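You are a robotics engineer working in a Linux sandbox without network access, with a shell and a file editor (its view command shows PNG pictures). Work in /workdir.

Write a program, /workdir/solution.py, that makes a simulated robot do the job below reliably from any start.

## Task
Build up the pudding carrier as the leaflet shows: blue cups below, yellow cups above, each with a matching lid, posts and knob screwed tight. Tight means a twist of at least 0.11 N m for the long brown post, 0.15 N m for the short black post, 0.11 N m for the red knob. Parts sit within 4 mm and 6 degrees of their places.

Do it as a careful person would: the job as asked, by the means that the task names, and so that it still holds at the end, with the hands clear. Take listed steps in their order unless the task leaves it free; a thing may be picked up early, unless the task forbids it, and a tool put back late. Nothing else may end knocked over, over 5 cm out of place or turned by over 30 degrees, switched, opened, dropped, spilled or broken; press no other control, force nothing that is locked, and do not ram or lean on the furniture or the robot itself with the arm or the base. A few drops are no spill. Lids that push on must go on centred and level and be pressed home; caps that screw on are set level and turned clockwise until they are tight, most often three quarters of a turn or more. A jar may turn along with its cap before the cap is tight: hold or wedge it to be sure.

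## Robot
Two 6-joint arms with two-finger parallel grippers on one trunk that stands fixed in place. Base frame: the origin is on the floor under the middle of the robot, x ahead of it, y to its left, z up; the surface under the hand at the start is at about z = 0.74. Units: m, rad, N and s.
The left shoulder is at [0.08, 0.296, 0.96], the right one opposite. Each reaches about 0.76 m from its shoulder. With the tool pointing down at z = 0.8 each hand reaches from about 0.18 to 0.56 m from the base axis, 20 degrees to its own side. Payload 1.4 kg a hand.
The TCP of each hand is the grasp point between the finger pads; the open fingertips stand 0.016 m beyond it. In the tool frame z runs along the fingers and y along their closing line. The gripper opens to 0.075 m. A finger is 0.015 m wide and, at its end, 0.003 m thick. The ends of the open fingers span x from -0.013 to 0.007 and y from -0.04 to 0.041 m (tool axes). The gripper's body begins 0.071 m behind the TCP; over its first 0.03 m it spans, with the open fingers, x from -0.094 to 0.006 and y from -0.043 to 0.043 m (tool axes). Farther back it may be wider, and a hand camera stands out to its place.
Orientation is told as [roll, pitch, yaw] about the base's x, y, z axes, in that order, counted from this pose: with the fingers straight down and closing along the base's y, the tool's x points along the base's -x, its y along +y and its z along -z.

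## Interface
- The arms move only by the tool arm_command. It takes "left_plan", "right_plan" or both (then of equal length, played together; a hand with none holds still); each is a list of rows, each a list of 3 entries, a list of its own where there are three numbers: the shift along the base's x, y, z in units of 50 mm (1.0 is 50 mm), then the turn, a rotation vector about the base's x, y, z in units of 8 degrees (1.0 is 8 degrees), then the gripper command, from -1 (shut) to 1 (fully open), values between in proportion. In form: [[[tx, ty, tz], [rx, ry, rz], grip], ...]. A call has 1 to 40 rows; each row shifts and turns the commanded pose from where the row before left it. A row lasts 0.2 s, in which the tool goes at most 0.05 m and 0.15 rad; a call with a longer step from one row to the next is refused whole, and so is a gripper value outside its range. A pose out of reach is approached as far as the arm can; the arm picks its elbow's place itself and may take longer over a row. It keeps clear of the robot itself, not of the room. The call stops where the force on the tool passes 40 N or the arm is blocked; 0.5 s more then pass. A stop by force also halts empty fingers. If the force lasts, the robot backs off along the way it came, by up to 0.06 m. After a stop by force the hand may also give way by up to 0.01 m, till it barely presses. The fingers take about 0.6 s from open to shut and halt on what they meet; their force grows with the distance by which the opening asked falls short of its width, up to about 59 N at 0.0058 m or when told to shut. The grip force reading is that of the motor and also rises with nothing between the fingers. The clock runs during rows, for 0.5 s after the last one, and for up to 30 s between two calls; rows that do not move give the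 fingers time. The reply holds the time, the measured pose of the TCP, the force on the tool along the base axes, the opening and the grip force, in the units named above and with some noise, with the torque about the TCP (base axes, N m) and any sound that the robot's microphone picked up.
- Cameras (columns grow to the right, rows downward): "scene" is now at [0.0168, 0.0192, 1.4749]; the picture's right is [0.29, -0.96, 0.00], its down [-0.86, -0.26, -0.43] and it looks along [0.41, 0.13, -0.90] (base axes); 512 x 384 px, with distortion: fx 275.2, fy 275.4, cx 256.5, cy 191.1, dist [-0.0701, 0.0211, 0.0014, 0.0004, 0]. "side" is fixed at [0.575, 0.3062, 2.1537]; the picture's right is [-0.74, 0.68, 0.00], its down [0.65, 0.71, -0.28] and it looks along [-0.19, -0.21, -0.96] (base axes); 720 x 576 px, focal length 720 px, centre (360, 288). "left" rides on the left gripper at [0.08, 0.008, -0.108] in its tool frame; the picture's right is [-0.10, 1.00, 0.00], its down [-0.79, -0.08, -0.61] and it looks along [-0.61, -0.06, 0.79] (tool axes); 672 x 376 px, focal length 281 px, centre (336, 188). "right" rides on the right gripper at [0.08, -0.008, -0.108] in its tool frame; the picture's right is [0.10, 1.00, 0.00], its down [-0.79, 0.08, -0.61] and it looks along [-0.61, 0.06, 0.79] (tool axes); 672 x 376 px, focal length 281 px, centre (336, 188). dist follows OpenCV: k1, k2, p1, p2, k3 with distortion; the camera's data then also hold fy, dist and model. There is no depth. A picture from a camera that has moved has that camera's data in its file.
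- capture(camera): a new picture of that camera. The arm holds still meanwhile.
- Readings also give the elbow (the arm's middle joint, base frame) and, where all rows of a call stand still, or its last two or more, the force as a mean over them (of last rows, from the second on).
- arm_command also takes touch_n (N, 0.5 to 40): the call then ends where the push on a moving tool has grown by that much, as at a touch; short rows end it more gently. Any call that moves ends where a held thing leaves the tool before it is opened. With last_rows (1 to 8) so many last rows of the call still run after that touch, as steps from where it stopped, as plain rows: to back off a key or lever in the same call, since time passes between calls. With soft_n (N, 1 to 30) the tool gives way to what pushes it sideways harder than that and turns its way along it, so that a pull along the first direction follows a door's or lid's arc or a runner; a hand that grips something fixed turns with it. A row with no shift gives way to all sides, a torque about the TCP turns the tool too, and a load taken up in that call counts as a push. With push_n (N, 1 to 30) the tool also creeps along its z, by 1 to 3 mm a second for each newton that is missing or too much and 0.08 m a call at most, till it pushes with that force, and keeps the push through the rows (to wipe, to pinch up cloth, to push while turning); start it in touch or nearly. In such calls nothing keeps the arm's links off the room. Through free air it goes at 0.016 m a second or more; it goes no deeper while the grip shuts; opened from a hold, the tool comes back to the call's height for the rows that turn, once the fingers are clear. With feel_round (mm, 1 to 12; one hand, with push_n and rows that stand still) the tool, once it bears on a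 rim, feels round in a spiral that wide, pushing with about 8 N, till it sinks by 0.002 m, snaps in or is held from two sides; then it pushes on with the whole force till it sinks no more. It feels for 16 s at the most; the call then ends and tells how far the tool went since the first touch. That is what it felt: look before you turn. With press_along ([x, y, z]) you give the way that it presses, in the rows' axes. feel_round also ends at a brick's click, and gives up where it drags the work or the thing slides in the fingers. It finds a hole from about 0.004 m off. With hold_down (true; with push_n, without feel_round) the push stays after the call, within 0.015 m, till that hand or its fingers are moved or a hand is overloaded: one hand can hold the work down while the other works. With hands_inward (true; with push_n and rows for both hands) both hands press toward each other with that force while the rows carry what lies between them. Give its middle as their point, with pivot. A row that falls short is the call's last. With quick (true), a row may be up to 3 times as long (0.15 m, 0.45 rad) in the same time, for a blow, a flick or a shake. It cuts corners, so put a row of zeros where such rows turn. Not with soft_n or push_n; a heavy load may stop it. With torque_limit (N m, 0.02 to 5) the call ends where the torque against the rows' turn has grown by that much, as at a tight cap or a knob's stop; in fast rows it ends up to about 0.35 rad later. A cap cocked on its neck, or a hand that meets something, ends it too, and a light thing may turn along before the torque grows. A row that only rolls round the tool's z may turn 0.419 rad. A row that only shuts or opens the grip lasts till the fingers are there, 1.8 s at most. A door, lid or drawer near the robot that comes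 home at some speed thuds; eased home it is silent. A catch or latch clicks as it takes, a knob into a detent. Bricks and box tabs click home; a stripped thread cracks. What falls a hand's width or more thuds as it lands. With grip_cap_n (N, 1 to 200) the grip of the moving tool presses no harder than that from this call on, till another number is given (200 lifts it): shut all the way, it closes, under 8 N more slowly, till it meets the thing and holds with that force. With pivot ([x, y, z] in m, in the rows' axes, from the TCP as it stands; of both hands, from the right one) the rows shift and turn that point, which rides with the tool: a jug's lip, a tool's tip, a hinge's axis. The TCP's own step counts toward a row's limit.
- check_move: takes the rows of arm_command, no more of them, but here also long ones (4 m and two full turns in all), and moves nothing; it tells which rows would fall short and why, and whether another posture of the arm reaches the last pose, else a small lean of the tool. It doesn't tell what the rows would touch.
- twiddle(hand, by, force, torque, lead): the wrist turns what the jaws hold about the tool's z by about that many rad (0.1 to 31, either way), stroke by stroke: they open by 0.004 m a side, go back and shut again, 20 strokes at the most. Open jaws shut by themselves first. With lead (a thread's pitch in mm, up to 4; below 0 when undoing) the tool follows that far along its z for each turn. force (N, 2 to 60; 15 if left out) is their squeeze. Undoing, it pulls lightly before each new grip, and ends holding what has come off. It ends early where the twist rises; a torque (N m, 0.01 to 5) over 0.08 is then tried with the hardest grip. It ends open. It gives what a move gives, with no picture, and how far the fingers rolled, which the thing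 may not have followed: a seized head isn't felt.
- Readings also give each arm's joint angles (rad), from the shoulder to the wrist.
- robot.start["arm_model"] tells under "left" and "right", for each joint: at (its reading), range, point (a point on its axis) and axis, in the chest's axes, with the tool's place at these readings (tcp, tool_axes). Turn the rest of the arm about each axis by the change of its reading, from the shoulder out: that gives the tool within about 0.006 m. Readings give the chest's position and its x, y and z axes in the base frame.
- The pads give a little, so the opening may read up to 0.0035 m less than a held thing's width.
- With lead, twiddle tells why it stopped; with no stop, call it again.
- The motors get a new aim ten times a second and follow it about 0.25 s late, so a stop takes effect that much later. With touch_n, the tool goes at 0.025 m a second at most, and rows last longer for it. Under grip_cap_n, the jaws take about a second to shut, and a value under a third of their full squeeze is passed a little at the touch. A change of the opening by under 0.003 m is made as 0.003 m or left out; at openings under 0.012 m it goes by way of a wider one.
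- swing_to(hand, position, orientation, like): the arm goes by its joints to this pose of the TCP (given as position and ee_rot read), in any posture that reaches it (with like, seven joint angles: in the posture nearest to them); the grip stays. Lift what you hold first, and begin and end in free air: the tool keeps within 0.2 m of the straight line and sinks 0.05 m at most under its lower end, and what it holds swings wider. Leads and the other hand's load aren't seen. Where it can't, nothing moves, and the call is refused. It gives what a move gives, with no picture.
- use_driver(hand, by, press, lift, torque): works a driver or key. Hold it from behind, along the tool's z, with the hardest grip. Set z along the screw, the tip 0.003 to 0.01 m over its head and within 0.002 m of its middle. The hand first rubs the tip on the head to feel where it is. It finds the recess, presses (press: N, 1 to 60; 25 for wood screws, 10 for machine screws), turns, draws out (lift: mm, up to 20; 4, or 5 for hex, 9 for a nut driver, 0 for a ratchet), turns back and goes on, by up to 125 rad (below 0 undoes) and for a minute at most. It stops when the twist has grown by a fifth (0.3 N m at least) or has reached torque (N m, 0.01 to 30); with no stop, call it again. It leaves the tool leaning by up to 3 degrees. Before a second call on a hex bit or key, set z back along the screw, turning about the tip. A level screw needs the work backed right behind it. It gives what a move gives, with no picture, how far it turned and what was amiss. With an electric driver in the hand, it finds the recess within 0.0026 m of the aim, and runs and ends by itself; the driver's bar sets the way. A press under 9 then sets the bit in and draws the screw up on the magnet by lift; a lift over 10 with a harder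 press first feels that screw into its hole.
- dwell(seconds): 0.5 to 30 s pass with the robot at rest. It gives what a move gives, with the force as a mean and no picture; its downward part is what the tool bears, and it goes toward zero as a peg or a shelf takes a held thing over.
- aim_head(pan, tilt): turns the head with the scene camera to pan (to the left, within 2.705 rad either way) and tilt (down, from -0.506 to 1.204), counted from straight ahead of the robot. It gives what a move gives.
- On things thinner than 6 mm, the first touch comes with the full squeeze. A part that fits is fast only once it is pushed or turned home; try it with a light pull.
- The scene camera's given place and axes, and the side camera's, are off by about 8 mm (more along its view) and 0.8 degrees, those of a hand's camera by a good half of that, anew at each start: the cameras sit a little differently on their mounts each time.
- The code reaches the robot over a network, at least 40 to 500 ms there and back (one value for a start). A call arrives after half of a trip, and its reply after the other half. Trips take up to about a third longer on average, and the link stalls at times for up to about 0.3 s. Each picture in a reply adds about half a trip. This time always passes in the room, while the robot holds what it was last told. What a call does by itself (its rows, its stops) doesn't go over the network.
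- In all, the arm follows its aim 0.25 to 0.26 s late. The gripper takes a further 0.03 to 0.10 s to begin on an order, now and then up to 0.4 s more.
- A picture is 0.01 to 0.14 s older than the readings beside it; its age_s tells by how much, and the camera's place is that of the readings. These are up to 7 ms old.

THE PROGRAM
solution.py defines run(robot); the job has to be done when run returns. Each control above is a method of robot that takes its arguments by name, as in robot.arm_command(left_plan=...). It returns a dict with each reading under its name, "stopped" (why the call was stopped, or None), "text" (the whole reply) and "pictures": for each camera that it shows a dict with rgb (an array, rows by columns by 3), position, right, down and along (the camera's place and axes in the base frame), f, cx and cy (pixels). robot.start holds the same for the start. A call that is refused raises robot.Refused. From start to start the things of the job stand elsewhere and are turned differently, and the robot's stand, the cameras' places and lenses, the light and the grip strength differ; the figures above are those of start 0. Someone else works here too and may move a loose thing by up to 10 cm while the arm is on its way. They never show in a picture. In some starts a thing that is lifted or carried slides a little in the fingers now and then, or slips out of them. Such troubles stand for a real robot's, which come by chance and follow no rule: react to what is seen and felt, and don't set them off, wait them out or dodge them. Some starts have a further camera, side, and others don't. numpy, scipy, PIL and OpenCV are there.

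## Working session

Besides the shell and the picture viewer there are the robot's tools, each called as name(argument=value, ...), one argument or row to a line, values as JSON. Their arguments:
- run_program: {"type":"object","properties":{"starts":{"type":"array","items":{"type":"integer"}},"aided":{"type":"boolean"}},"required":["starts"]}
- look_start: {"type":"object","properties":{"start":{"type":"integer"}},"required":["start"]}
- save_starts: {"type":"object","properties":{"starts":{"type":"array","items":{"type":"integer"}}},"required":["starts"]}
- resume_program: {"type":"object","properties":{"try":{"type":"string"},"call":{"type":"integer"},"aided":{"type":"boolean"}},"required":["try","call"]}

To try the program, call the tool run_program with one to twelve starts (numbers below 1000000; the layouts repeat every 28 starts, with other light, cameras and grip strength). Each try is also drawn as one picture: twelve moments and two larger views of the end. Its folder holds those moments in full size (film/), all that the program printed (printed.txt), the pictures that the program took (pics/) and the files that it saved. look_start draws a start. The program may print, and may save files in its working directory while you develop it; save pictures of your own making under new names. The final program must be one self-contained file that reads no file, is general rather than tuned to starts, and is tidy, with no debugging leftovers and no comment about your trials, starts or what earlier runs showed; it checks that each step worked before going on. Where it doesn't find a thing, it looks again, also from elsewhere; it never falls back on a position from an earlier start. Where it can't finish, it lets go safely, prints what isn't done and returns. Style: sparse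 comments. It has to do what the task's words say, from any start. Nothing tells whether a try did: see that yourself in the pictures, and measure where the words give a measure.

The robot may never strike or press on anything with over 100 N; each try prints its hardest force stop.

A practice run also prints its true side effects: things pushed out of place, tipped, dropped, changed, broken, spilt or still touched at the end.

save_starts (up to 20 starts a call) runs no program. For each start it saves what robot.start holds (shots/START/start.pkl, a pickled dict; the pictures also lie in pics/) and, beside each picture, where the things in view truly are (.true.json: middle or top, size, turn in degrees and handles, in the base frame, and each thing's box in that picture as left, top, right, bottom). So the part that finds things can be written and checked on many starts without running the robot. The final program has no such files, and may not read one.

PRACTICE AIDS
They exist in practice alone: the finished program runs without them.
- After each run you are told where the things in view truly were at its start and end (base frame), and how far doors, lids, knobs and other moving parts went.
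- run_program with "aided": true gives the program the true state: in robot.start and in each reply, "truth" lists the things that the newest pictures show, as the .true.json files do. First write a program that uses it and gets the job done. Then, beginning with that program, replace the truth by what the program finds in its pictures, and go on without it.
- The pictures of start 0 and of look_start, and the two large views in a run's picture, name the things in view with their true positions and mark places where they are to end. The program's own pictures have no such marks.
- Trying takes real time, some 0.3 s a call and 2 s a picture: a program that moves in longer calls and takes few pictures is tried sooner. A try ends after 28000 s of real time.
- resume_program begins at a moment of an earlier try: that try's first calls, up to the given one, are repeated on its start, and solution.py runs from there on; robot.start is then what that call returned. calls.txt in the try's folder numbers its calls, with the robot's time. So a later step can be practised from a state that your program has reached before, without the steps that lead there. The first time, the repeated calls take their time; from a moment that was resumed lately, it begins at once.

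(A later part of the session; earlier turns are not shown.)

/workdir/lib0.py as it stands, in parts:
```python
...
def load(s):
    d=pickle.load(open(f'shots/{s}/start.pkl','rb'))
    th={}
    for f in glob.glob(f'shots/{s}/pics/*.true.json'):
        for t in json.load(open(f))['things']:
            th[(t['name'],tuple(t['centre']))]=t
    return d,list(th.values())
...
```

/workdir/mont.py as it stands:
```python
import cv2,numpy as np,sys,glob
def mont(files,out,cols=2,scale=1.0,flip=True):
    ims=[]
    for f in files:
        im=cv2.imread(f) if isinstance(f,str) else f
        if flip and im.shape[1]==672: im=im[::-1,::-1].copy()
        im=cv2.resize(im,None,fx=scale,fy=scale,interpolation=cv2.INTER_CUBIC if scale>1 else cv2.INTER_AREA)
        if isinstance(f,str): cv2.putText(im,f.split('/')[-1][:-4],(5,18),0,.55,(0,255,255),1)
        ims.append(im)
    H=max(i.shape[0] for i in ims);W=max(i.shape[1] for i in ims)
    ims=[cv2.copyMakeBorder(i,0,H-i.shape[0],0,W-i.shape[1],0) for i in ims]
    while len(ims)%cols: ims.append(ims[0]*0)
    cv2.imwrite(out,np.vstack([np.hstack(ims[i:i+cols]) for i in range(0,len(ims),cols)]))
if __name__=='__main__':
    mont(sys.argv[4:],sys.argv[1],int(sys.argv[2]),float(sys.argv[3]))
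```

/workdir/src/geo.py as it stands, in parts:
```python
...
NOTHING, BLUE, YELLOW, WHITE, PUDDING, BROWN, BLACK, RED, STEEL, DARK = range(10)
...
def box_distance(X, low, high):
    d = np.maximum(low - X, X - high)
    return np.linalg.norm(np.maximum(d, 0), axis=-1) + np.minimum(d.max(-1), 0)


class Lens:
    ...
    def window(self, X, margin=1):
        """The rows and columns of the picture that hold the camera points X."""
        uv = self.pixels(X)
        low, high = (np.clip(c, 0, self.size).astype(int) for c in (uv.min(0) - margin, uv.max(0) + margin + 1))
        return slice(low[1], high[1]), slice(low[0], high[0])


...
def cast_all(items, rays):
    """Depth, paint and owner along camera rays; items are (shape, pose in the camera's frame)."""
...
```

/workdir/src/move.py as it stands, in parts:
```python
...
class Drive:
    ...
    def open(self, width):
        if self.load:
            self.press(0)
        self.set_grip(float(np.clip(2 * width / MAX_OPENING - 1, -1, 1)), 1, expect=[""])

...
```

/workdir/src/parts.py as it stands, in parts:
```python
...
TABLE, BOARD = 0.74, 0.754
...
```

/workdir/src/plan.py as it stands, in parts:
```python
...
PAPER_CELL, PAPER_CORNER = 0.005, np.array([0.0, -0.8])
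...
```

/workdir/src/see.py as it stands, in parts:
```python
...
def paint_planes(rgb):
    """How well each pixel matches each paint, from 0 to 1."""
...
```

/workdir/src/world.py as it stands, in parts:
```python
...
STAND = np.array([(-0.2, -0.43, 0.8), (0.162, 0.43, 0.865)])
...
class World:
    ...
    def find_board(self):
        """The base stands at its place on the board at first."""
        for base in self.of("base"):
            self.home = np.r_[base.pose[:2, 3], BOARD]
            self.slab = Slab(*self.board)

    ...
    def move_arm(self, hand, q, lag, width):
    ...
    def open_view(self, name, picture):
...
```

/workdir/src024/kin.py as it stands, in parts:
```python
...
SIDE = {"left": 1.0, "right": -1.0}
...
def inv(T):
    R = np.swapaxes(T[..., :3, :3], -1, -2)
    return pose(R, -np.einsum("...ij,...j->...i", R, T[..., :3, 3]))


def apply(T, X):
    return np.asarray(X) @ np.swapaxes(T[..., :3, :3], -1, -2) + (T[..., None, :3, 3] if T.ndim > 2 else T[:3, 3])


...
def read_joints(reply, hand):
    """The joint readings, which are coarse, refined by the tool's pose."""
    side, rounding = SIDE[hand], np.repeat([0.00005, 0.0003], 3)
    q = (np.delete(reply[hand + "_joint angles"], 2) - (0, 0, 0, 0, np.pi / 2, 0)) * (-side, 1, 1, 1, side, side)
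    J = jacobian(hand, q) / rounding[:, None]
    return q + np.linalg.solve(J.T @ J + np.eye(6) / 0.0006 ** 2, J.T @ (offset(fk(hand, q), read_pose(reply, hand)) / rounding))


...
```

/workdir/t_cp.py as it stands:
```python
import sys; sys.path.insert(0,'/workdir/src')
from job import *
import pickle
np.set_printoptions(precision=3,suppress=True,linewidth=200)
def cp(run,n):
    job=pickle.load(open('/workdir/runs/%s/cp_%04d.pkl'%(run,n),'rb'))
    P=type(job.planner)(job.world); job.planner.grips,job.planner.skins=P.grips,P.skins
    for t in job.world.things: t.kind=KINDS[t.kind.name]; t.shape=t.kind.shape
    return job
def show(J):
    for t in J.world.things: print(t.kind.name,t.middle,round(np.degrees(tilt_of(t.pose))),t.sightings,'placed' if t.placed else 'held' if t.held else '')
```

View /workdir/runs/028_start126/film.png

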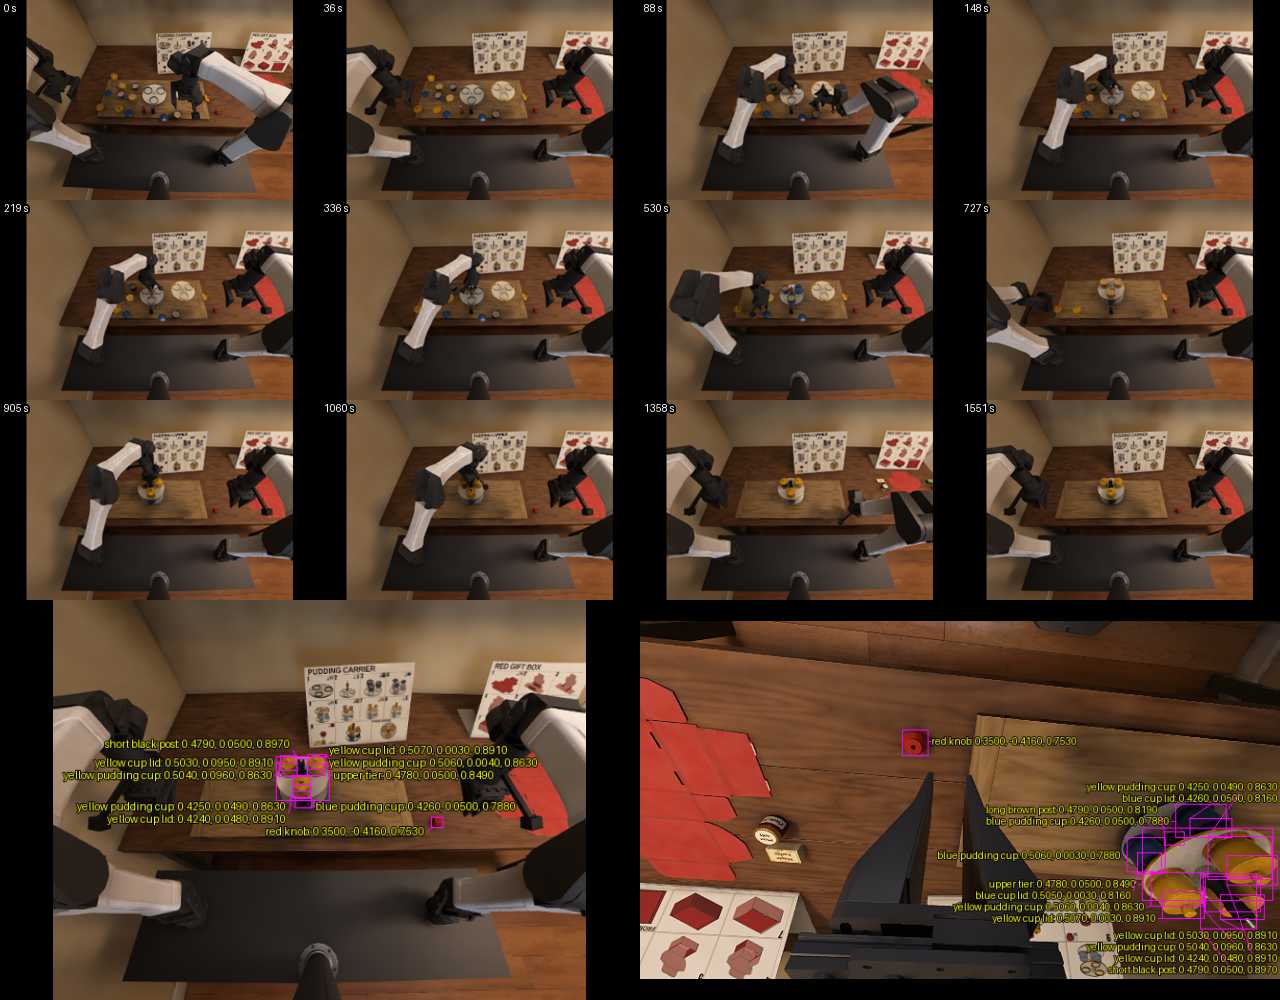

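```bash
cd /workdir/runs/028_start126/pics && python - <<'E'
import cv2,numpy as np
N=[688,690,696,700,702,705,707,712,715,717,722,726,728,733,735,737,746,750,752,759,761,769,771,781,783,788,790,792,798,800]
ims=[]
for n in N:
    im=cv2.imread('%d_right.png'%n)[::-1,::-1][130:350,220:440].copy(); im=(255*(im/255)**.7).astype(np.uint8); cv2.putText(im,str(n),(3,14),0,.5,(255,255,255),1); ims.append(im)
cv2.imwrite('/workdir/v/m.png',np.vstack([np.hstack(ims[i:i+6]) for i in range(0,30,6)]))
E
grep -n "knob" /workdir/runs/022_start14/dev.txt | cut -c1-200 | head -20
```

```text
195:607|1104 take knob right [ 0.343 -0.394  0.754] cost 9.83 tilt 179.84 tool 29.84 [0.322 0.21  0.772]
198:618|1129 SETBACK the knob can't be set down as it is held
202:630|1145 take knob right [ 0.344 -0.394  0.755] cost 9.04 tilt 179.50 tool 29.51 [0.322 0.21  0.772]
205:638|1164 SETBACK the knob can't be set down as it is held
209:650|1179 take knob right [ 0.344 -0.393  0.755] cost 9.02 tilt 179.64 tool 29.64 [0.322 0.21  0.772]
212:661|1201 SETBACK the knob can't be set down as it is held
216:673|1217 take knob right [ 0.344 -0.393  0.755] cost 9.09 tilt 179.54 tool 29.54 [0.322 0.21  0.772]
219:684|1238 SETBACK the knob can't be set down as it is held
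223:696|1254 take knob right [ 0.344 -0.392  0.755] cost 9.09 tilt 179.51 tool 29.51 [0.322 0.21  0.772]
226:704|1273 SETBACK the knob can't be set down as it is held
230:716|1289 take knob right [ 0.343 -0.392  0.755] cost 8.99 tilt 179.27 tool 29.27 [0.322 0.21  0.772]
236:735|1324 take knob left [0.33  0.223 0.772] cost 0.53 tilt 89.80 tool 29.80 [0.468 0.055 0.923]
244:757|1358   set knob True 0.74 [1.  5.5 1.1 0. ] [ 0.9 -0.5  5.5]
246:757|1358 screw knob left 130.00 25.00
268:902|1705 inspect [('long post', 0, 127, [0.2, -0.9, 0.1, 0.0]), ('blue cup', 0, 46, [0.6, -0.2, 0.2, 0.0]), ('blue cup', 0, 201, [2.1, -0.4, 0.2, 0.0]), ('blue cup', 0, 196, [1.7, -0.3, 0.0, 0.0])
```

View /workdir/v/m.png

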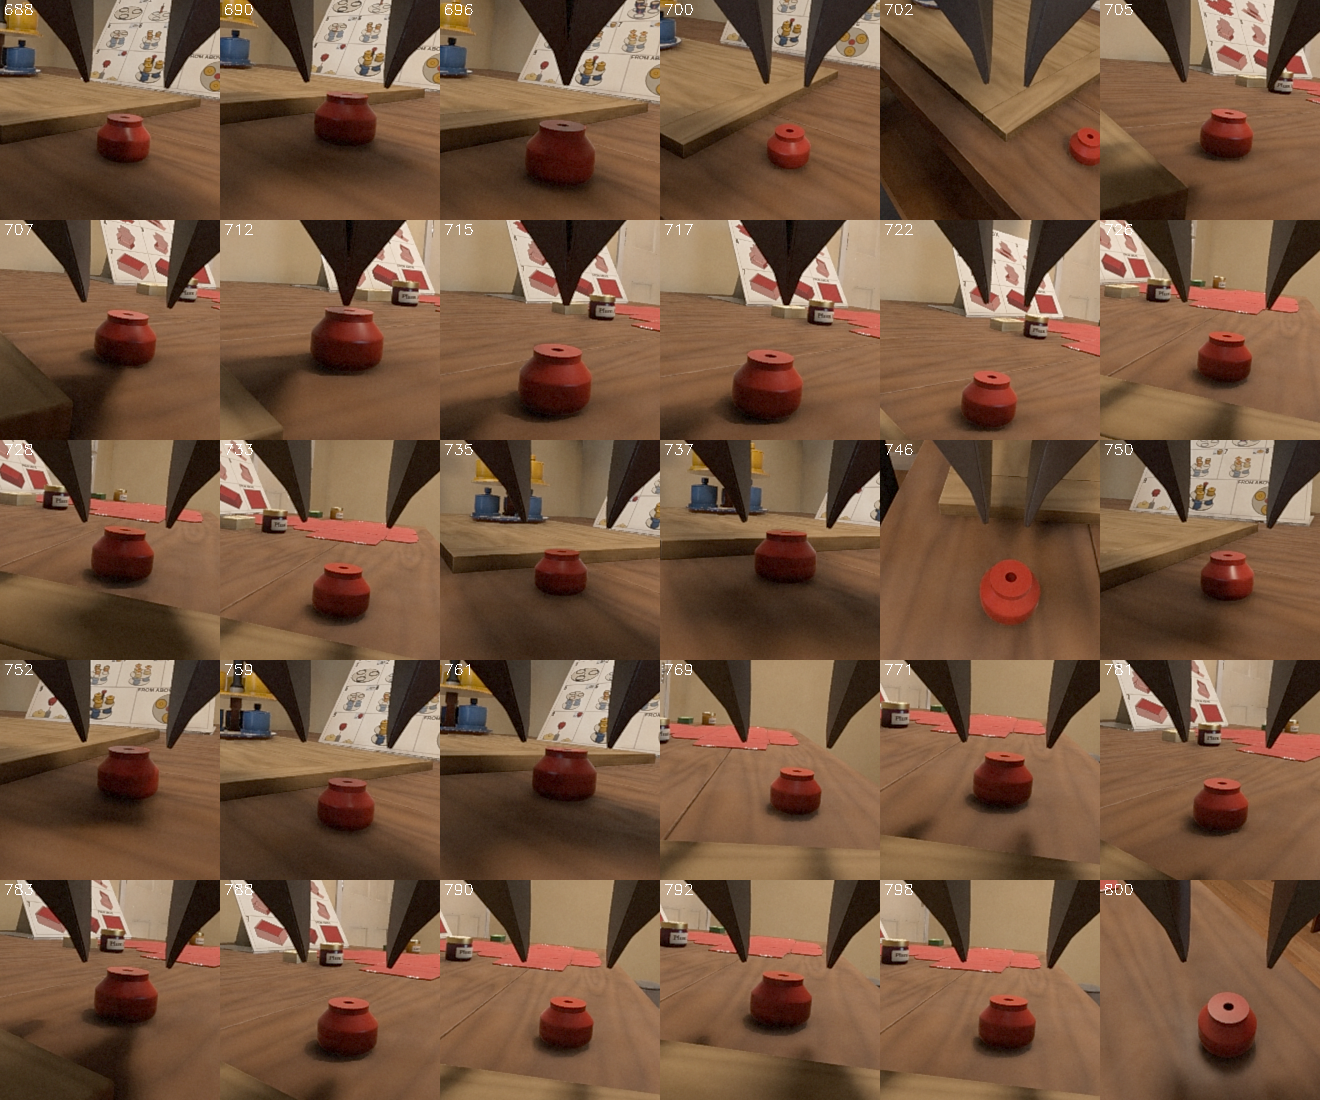

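```bash
cd /workdir && P=runs/028_start125/pics; python mont.py v/m.png 2 1 $P/014_left.png $P/034_right.png $P/064_left.png $P/296_left.png $P/300_left.png $P/302_left.png $P/307_left.png runs/028_start130/pics/302_left.png
```

```text
(no output)
```

View /workdir/v/m.png

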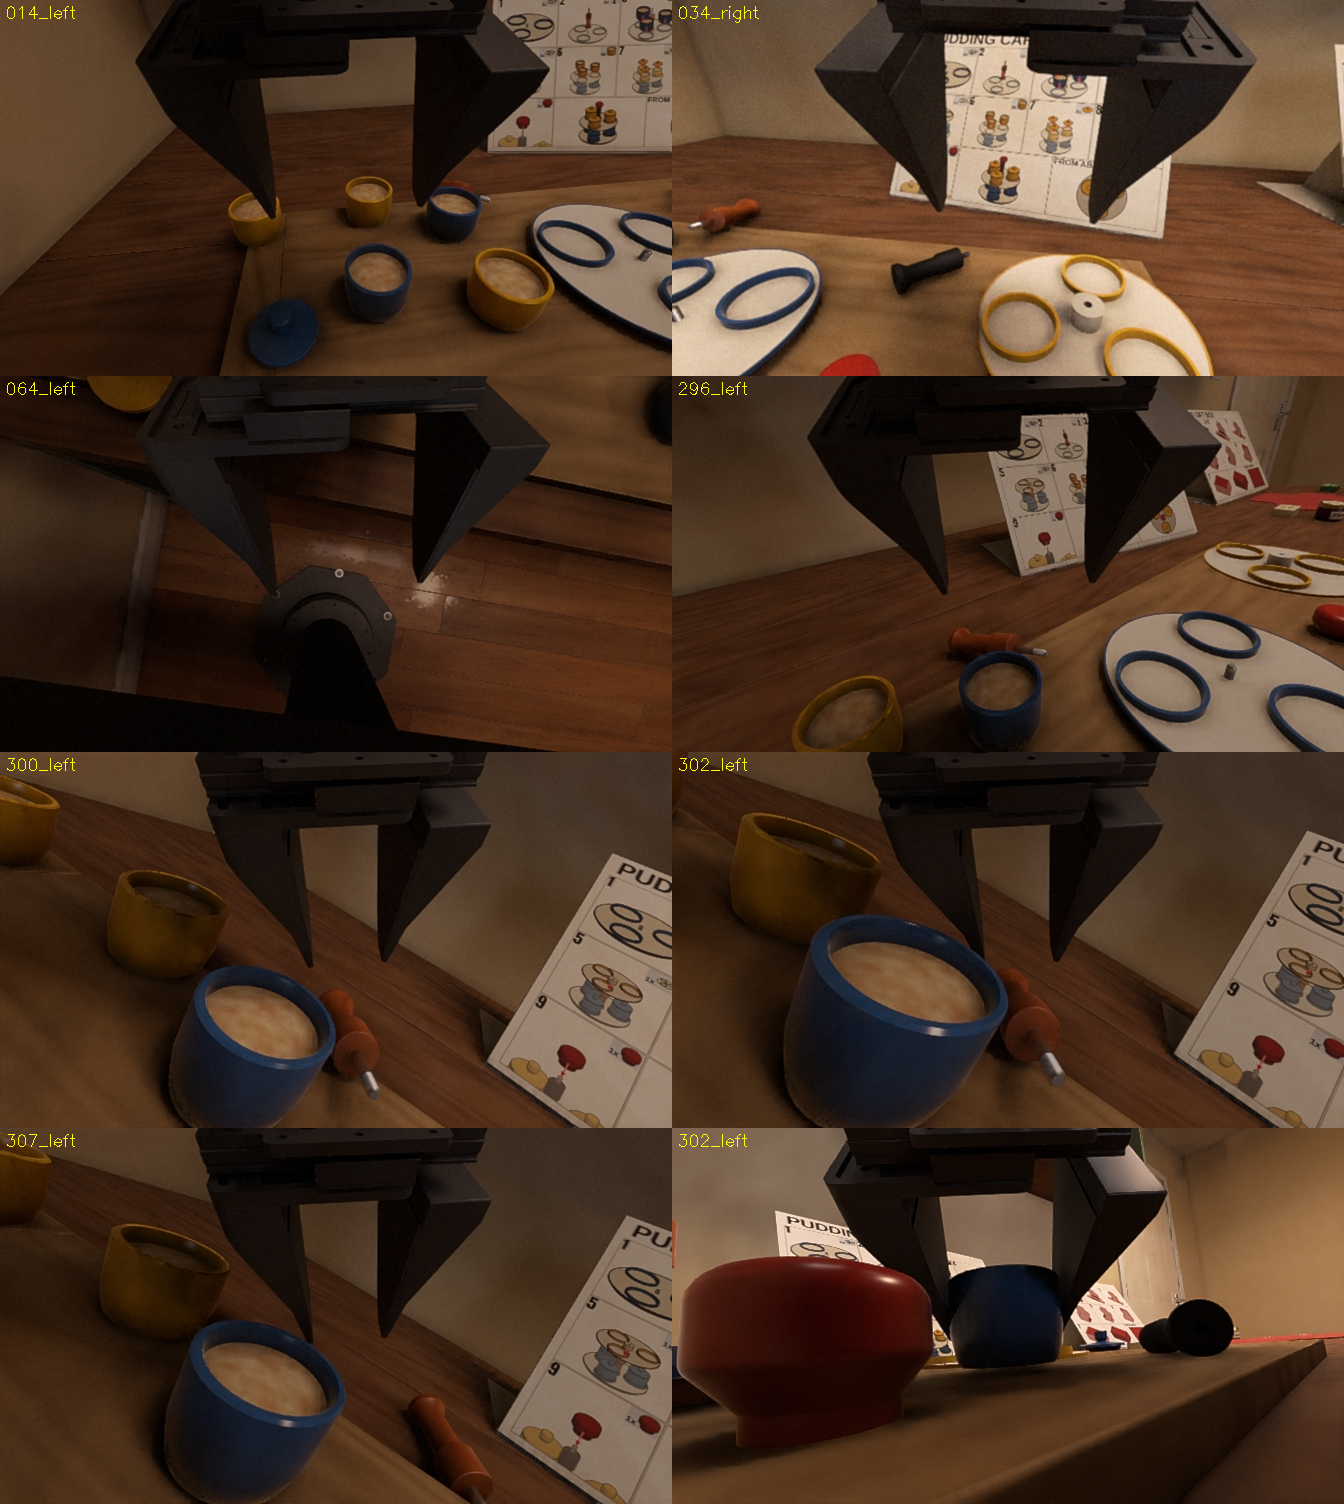

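```bash
cd /workdir && cat > t_br.py <<'E'
import sys; sys.path.insert(0,'src')
from see import *
ims=[]
for f in sys.argv[1:]:
    rgb=cv2.imread(f)[...,::-1].astype(np.float32); P=paint_planes(rgb)
    log=np.log(cv2.GaussianBlur(rgb,(0,0),0.5)+8); a=log[...,0]-log[...,1]; b=log[...,1]-log[...,2]
    row=np.hstack([rgb[...,::-1],np.dstack([P[BLUE]+P[WHITE],P[BROWN]+P[WHITE],P[BROWN]+P[RED]+P[WHITE]])*255,cv2.applyColorMap(np.clip(a*255,0,255).astype(np.uint8),cv2.COLORMAP_JET)]).clip(0,255).astype(np.uint8)
    ims.append(cv2.resize(np.hstack([x[::-1,::-1] for x in np.split(row,3,1)]),(1512,282),interpolation=cv2.INTER_AREA))
cv2.imwrite('v/m.png',np.vstack(ims))
E
P=runs/028_start125/pics; python t_br.py $P/014_left.png $P/034_right.png $P/296_left.png $P/300_left.png $P/307_left.png; cat t_col.py | head -40
```

```text
from lib0 import *
col={'blue cup lid':(255,80,0),'yellow cup lid':(0,220,220),'long brown post':(0,100,200),'red knob':(0,0,255),'short black post':(255,0,255),'upper tier':(255,255,255),'blue pudding cup':(200,255,100)}
S={k:[] for k in list(col)+['board','table']}; col['board']=(0,160,0); col['table']=(90,90,90)
for s in range(32):
    d,th=load(s)
    for c in ('scene','side'):
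        p=d['pictures'][c]; T=json.load(open(f'shots/{s}/pics/000_{c}.true.json'))['things']
        for t in T:
            if t['name'] not in S or 'box' not in t: continue
            l,tp,r,b=t['box']; 
            if min(r-l,b-tp)<8: continue
            x,y=(l+r)//2,(tp+b)//2
            if t['name']=='upper tier': x=int(x+(r-l)*.13)
            k=3 if 'lid' in t['name'] else 1
            S[t['name']].append(p['rgb'][y-k:y+k+1,x-k:x+k+1].reshape(-1,3))
        tier=[t for t in th if t['name']=='upper tier'][0]['centre']
        for n,off in (('board',[-.1,.1,0]),('table',[.17,.55,0])):
            x,y=proj(p,np.array(tier)+off)[0].astype(int); S[n].append(p['rgb'][y-2:y+3,x-2:x+3].reshape(-1,3))
im=np.zeros((700,1400,3),np.uint8)
for k,v in S.items():
    v=np.concatenate(v).astype(float)+8; l=np.log(v)
    a=l[:,0]-l[:,1]; b=l[:,1]-l[:,2]
    for x,y,z in zip(a,b,v.max(1)):
        cv2.circle(im,(int(230+x*260),int(480-y*230)),1,col[k],-1)
        cv2.circle(im,(int(950+(x+y)*150),int(690-z*2.5)),1,col[k],-1)
for t in np.arange(-1,2.1,.5):
    cv2.line(im,(int(230+t*260),0),(int(230+t*260),700),(60,60,60));cv2.line(im,(0,int(480-t*230)),(700,int(480-t*230)),(60,60,60))
cv2.imwrite('v/a.png',im)
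```

View /workdir/v/m.png

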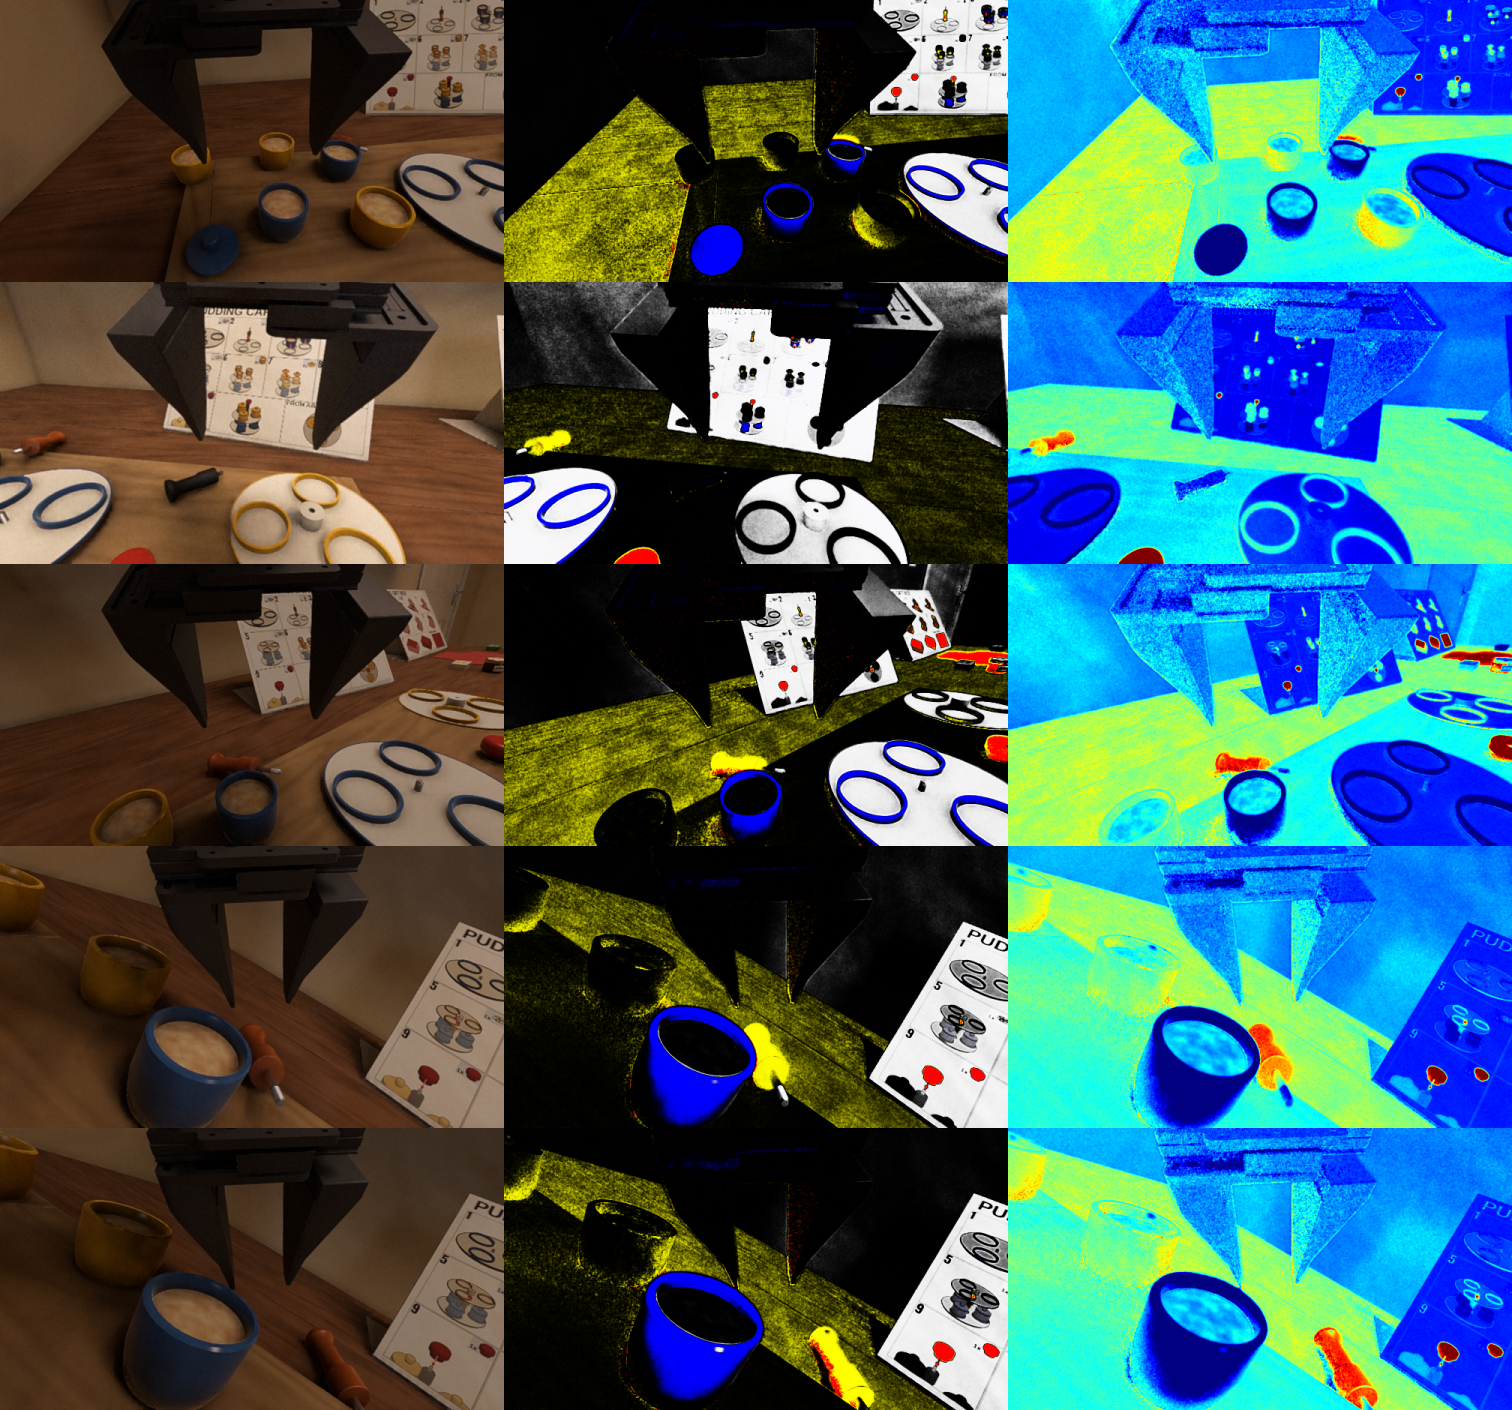

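```bash
cd /workdir && cat > t_cs.py <<'E'
# colour statistics per start and camera, from the survey pictures of dev runs
from t_cp import *
from dev import *
import glob
out={}
for run in sys.argv[2:]:
    cps=sorted(int(p[-8:-4]) for p in glob.glob('runs/%s/cp_*.pkl'%run))
    if not cps or cps[0]>90: continue
    try: J=cp(run,cps[0])
    except Exception as e: print(run,e); continue
    W=J.world; S={}
    with open('runs/%s/log.pkl'%run,'rb') as f:
        n=-1
        while n<cps[0]:
            name,kw,rep=pickle.load(f)
            if name.startswith('note'): continue
            n+=1
            if name!='capture':
                for h in SIDE: W.move_arm(h,read_joints(rep,h),W.arms[h].lag*0,rep[h+'_grip_width'])
                continue
            cam=kw['camera']; view=W.open_view(cam,pic(rep['pictures'][cam])); C=view.camera.pose
            rays=view.lens.grid[::2,::2]; sh=rays.shape[:2]; rgb=view.rgb[::2,::2]
            lab=np.zeros(sh,int); dep=np.full(sh,np.inf); R=rays@C[:3,:3].T
            for z,k in ((TABLE,21),(BOARD,20)):
                X=C[:3,3]+R*((z-C[2,3])/np.minimum(R[...,2],-1e-3))[...,None]
                if k==20: lab[box_distance(X*(1,1,0)+(0,0,.73),*W.board)<0.015]=0; lab[box_distance(X*(1,1,0)+(0,0,.73),*W.board)<-0.008]=20
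                else: lab[(X[...,0]>W.home[0]-.22)&(X[...,0]<W.home[0]+.3)&(X[...,1]>W.home[1]-.45)&(X[...,1]<W.home[1]+.55)&(J.planner.paper[tuple(np.moveaxis(np.clip((X[...,:2]-PAPER_CORNER)/PAPER_CELL,0,np.array(J.planner.paper.shape)-1).astype(int),-1,0))]>.06)]=21
            for t in W.things:
                T=inv(C)@t.pose
                if apply(T,t.shape.middle)[2]<.03: continue
                w=tuple(slice(s.start//2,(s.stop+1)//2) for s in view.lens.window(apply(T,t.shape.hull)))
                r=rays[w]
                if not r.size: continue
                d,p,_=(a.reshape(r.shape[:2]) for a in cast_all([(t.shape,T)],r.reshape(-1,3)))
                lab[w]=np.where(d<dep[w],p,lab[w]); dep[w]=np.minimum(dep[w],d)
            lab[view.cover[::2,::2]<8]=0
            rgb=cv2.GaussianBlur(view.rgb,(0,0),.5)[::2,::2]
            for k in np.unique(lab):
                m=cv2.erode((lab==k).astype(np.uint8),np.ones((3,3)))>0
                if k and m.any():
                    v=rgb[m]; S.setdefault((cam,k),[]).append(v[::max(1,len(v)//400)])
    out[run]={k:np.concatenate(v) for k,v in S.items()}
pickle.dump(out,open(sys.argv[1],'wb')); print(len(out))
E
(python t_cs.py v/csA.pkl $(cd runs; ls -d 027_* 026_* 022_*) > v/fa.txt 2>&1 &) ; python t_cs.py v/csB.pkl $(cd runs; ls -d 024_* 023_* 019_* 021_* 2>/dev/null) 2>&1 | tail; sleep 20; cat v/fa.txt; ls runs | cut -d_ -f1 | uniq -c | tr '\n' ' '
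```

```text
Traceback (most recent call last):
  File "/workdir/t_cs.py", line 21, in <module>
    cam=kw['camera']; view=W.open_view(cam,pic(rep['pictures'][cam])); C=view.camera.pose
                           ~~~~~~~~~~~^^^^^^^^^^^^^^^^^^^^^^^^^^^^^^^
  File "/workdir/src/world.py", line 241, in open_view
    view.add_cover([(Block(box(*self.stand.T)), back)], 4)
                                ^^^^^^^^^^
AttributeError: 'World' object has no attribute 'stand'
Traceback (most recent call last):
  File "/workdir/t_cs.py", line 27, in <module>
    else: lab[(X[...,0]>W.home[0]-.22)&(X[...,0]<W.home[0]+.3)&(X[...,1]>W.home[1]-.45)&(X[...,1]<W.home[1]+.55)&(J.planner.paper[tuple(np.moveaxis(np.clip((X[...,:2]-PAPER_CORNER)/PAPER_CELL,0,np.array(J.planner.paper.shape)-1).astype(int),-1,0))]>.06)]=21
                        ^^^^^^
AttributeError: 'World' object has no attribute 'home'
      1 003       1 004       1 005       2 006       1 007       2 008       2 009       1 010       1 011       2 012       1 013       2 014       1 015       1 016       4 017       1 018       8 019       1 020       1 021       8 022       2 023      12 024      12 025       8 026      12 027      12 028 
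```

```bash
cd /workdir && python - <<'E'
s=open('t_cs.py').read()
s=s.replace("W=J.world; S={}","W=J.world; S={}\n    if not hasattr(W,'stand'): W.stand=STAND.copy()\n    if not hasattr(W,'home'): W.find_board()")
open('t_cs.py','w').write(s)
E
(python t_cs.py v/csA.pkl $(cd runs; ls -d 027_* 026_* 022_*) > v/fa.txt 2>&1 &) ; python t_cs.py v/csB.pkl $(cd runs; ls -d 024_* 023_* 019_* 021_* 2>/dev/null) 2>&1 | tail; sleep 25; cat v/fa.txt
cat > t_cs2.py <<'E'
import pickle,numpy as np,cv2
D={**pickle.load(open('v/csA.pkl','rb')),**pickle.load(open('v/csB.pkl','rb'))}
N={1:'blue',2:'yellow',3:'white',4:'pudding',5:'brown',6:'black',7:'red',8:'steel',20:'board',21:'table'}
def feat(v): l=np.log(v+8); return np.c_[l[:,0]-l[:,1],l[:,1]-l[:,2],l.max(1)]
R={}
for run,S in D.items():
    for cam in ('left','right','scene'):
        R[run.split('start')[1],cam]={k:feat(S[cam,k]) for k in N if (cam,k) in S and len(S[cam,k])>15}
if __name__=='__main__':
  for cam in ('left','right','scene'):
    print(cam)
    for k in N:
        M=np.array([np.median(r[k],0) for (s,c),r in R.items() if c==cam and k in r])
        if len(M): print('%8s'%N[k],len(M),'a',np.percentile(M[:,0],[0,10,50,90,100]).round(2),'b',np.percentile(M[:,1],[0,10,50,90,100]).round(2),'L',np.percentile(M[:,2],[0,10,50,90,100]).round(2))
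E
python t_cs2.py
```

```text
20
26
left
    blue 35 a [-0.35 -0.3  -0.23 -0.16 -0.05] b [-0.38 -0.36 -0.29 -0.24 -0.13] L [3.7  3.99 4.28 4.48 4.7 ]
  yellow 35 a [0.3  0.33 0.39 0.44 0.48] b [1.36 1.41 1.5  1.57 1.6 ] L [4.6  4.72 4.88 5.07 5.17]
   white 35 a [0.01 0.03 0.08 0.12 0.17] b [0.03 0.06 0.12 0.17 0.2 ] L [5.02 5.2  5.31 5.49 5.57]
 pudding 35 a [0.15 0.2  0.23 0.28 0.33] b [0.26 0.29 0.35 0.41 0.44] L [4.79 5.04 5.16 5.32 5.47]
   brown 35 a [0.55 0.63 0.67 0.74 0.75] b [0.43 0.5  0.62 0.7  0.76] L [4.18 4.26 4.54 4.92 5.08]
   black 35 a [-0.    0.05  0.1   0.16  0.2 ] b [-0.04  0.03  0.08  0.13  0.15] L [2.6  2.8  3.21 3.67 3.85]
     red 35 a [0.74 1.04 1.13 1.21 1.24] b [0.05 0.2  0.27 0.34 0.37] L [4.5  4.64 4.92 5.15 5.19]
   steel 35 a [0.06 0.08 0.13 0.18 0.22] b [0.02 0.04 0.11 0.16 0.23] L [4.24 4.32 4.55 4.82 4.91]
   board 35 a [0.23 0.26 0.3  0.34 0.39] b [0.34 0.37 0.44 0.49 0.52] L [4.39 4.67 4.79 5.04 5.17]
   table 35 a [0.36 0.38 0.42 0.46 0.52] b [0.34 0.36 0.42 0.48 0.52] L [4.15 4.41 4.53 4.75 4.94]
right
    blue 35 a [-0.38 -0.32 -0.27 -0.21 -0.17] b [-0.37 -0.37 -0.32 -0.26 -0.21] L [4.07 4.15 4.33 4.58 4.66]
  yellow 35 a [0.3  0.34 0.38 0.41 0.48] b [1.23 1.36 1.44 1.5  1.54] L [4.73 4.8  4.97 5.13 5.19]
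   white 35 a [0.03 0.06 0.09 0.13 0.18] b [0.06 0.09 0.13 0.18 0.22] L [5.04 5.12 5.28 5.42 5.48]
 pudding 35 a [0.14 0.2  0.24 0.28 0.31] b [0.26 0.3  0.35 0.41 0.44] L [4.44 4.95 5.15 5.37 5.46]
   brown 35 a [0.62 0.64 0.71 0.75 0.83] b [0.51 0.61 0.71 0.79 0.82] L [4.33 4.52 4.71 4.85 4.96]
   black 35 a [0.01 0.05 0.09 0.12 0.23] b [-0.02  0.    0.07  0.11  0.15] L [2.65 2.96 3.34 3.7  3.82]
     red 34 a [1.03 1.18 1.24 1.3  1.39] b [0.19 0.23 0.3  0.38 0.43] L [4.48 4.69 4.95 5.09 5.3 ]
   steel 35 a [0.01 0.03 0.09 0.15 0.18] b [-0.01  0.02  0.06  0.13  0.17] L [4.38 4.55 4.86 5.11 5.34]
   board 35 a [0.23 0.27 0.3  0.34 0.38] b [0.36 0.4  0.44 0.5  0.53] L [4.51 4.67 4.8  5.   5.1 ]
   table 35 a [0.35 0.38 0.42 0.45 0.5 ] b [0.33 0.37 0.42 0.47 0.49] L [4.23 4.32 4.49 4.69 4.83]
scene
    blue 35 a [-0.49 -0.42 -0.35 -0.29 -0.28] b [-0.43 -0.4  -0.36 -0.3  -0.25] L [3.86 4.36 4.55 4.69 4.88]
  yellow 35 a [0.25 0.33 0.38 0.42 0.45] b [1.34 1.43 1.52 1.6  1.66] L [4.83 4.97 5.14 5.27 5.37]
   white 35 a [-0.03  0.03  0.08  0.13  0.16] b [0.03 0.06 0.1  0.16 0.21] L [5.09 5.23 5.35 5.48 5.54]
 pudding 32 a [0.13 0.19 0.24 0.29 0.31] b [0.27 0.28 0.33 0.4  0.44] L [4.78 5.   5.15 5.28 5.39]
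   brown 2 a [0.53 0.54 0.57 0.6  0.61] b [0.36 0.37 0.4  0.43 0.44] L [4.87 4.88 4.89 4.91 4.91]
   black 3 a [0.06 0.06 0.08 0.11 0.12] b [0.06 0.06 0.09 0.1  0.1 ] L [3.55 3.57 3.64 3.64 3.64]
     red 1 a [1.06 1.06 1.06 1.06 1.06] b [0.15 0.15 0.15 0.15 0.15] L [5. 5. 5. 5. 5.]
   board 35 a [0.17 0.25 0.3  0.34 0.38] b [0.34 0.37 0.42 0.48 0.53] L [4.51 4.68 4.83 4.95 5.11]
   table 35 a [0.31 0.39 0.44 0.48 0.51] b [0.34 0.37 0.42 0.48 0.53] L [4.17 4.33 4.45 4.61 4.7 ]
```

```bash
cd /workdir && cat > t_cs3.py <<'E'
from t_cs2 import *
import sys; sys.path.insert(0,'src')
from see import paint_planes
WOOD=np.array([113,82,50.])
for mode in (0,1):
    print('balanced' if mode else 'raw')
    Q={}
    for run,S in D.items():
        for cam in ('left','right'):
            g=WOOD/np.median(S[cam,20],0) if mode else 1
            for k in N:
                if (cam,k) in S and len(S[cam,k])>15:
                    v=(S[cam,k]*g).astype(np.float32); f=feat(v); 
                    Q.setdefault(k,[]).append(np.r_[np.median(f,0),np.percentile(f,10,0),np.percentile(f,90,0)])
    for k,M in Q.items():
        M=np.array(M); print('%8s'%N[k],*['%s med %5.2f..%5.2f lo %5.2f hi %5.2f |'%(n,M[:,i].min(),M[:,i].max(),np.percentile(M[:,3+i],10),np.percentile(M[:,6+i],90)) for i,n in enumerate('abL')])
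E
python t_cs3.py
```

```text
raw
    blue a med -0.38..-0.05 lo -0.46 hi  0.08 | b med -0.38..-0.13 lo -0.44 hi  0.01 | L med  3.70.. 4.70 lo  3.43 hi  4.90 |
  yellow a med  0.30.. 0.48 lo  0.27 hi  0.52 | b med  1.23.. 1.60 lo  0.89 hi  1.80 | L med  4.60.. 5.19 lo  4.27 hi  5.46 |
   white a med  0.01.. 0.18 lo  0.03 hi  0.16 | b med  0.03.. 0.22 lo  0.06 hi  0.22 | L med  5.02.. 5.57 lo  4.76 hi  5.56 |
 pudding a med  0.14.. 0.33 lo  0.15 hi  0.34 | b med  0.26.. 0.44 lo  0.25 hi  0.47 | L med  4.44.. 5.47 lo  4.57 hi  5.48 |
   brown a med  0.54.. 0.83 lo  0.42 hi  0.83 | b med  0.43.. 0.82 lo  0.23 hi  0.93 | L med  4.18.. 5.08 lo  3.83 hi  5.21 |
   black a med -0.00.. 0.23 lo -0.02 hi  0.28 | b med -0.04.. 0.15 lo -0.04 hi  0.24 | L med  2.60.. 3.94 lo  2.53 hi  4.10 |
     red a med  0.74.. 1.39 lo  0.68 hi  1.37 | b med  0.05.. 0.43 lo  0.10 hi  0.49 | L med  4.48.. 5.30 lo  3.92 hi  5.31 |
   steel a med  0.01.. 0.22 lo  0.00 hi  0.35 | b med -0.01.. 0.23 lo -0.02 hi  0.29 | L med  4.24.. 5.34 lo  3.96 hi  5.46 |
   board a med  0.23.. 0.39 lo  0.24 hi  0.38 | b med  0.34.. 0.53 lo  0.35 hi  0.54 | L med  4.39.. 5.17 lo  4.23 hi  5.20 |
   table a med  0.35.. 0.52 lo  0.33 hi  0.50 | b med  0.33.. 0.52 lo  0.27 hi  0.53 | L med  4.15.. 4.94 lo  3.99 hi  4.95 |
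balanced
    blue a med -0.37..-0.10 lo -0.45 hi  0.06 | b med -0.44..-0.18 lo -0.44 hi  0.01 | L med  3.84.. 4.70 lo  3.42 hi  4.82 |
  yellow a med  0.33.. 0.41 lo  0.29 hi  0.48 | b med  1.29.. 1.62 lo  0.87 hi  1.82 | L med  4.66.. 5.17 lo  4.28 hi  5.38 |
   white a med  0.02.. 0.10 lo  0.05 hi  0.13 | b med  0.06.. 0.16 lo  0.08 hi  0.19 | L med  5.16.. 5.44 lo  4.76 hi  5.51 |
 pudding a med  0.19.. 0.25 lo  0.17 hi  0.29 | b med  0.31.. 0.39 lo  0.28 hi  0.44 | L med  4.65.. 5.26 lo  4.54 hi  5.37 |
   brown a med  0.49.. 0.76 lo  0.42 hi  0.81 | b med  0.43.. 0.78 lo  0.23 hi  0.92 | L med  4.18.. 5.03 lo  3.86 hi  5.14 |
   black a med  0.04.. 0.17 lo -0.00 hi  0.25 | b med -0.01.. 0.12 lo -0.05 hi  0.24 | L med  2.74.. 3.93 lo  2.54 hi  4.06 |
     red a med  0.73.. 1.32 lo  0.66 hi  1.36 | b med  0.09.. 0.39 lo  0.11 hi  0.46 | L med  4.48.. 5.21 lo  3.95 hi  5.28 |
   steel a med  0.03.. 0.19 lo -0.01 hi  0.32 | b med -0.02.. 0.24 lo -0.04 hi  0.29 | L med  4.36.. 5.32 lo  4.04 hi  5.44 |
   board a med  0.29.. 0.30 lo  0.27 hi  0.34 | b med  0.43.. 0.45 lo  0.39 hi  0.51 | L med  4.80.. 4.80 lo  4.29 hi  5.09 |
   table a med  0.40.. 0.43 lo  0.35 hi  0.47 | b med  0.38.. 0.45 lo  0.30 hi  0.51 | L med  4.35.. 4.64 lo  4.06 hi  4.83 |
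```

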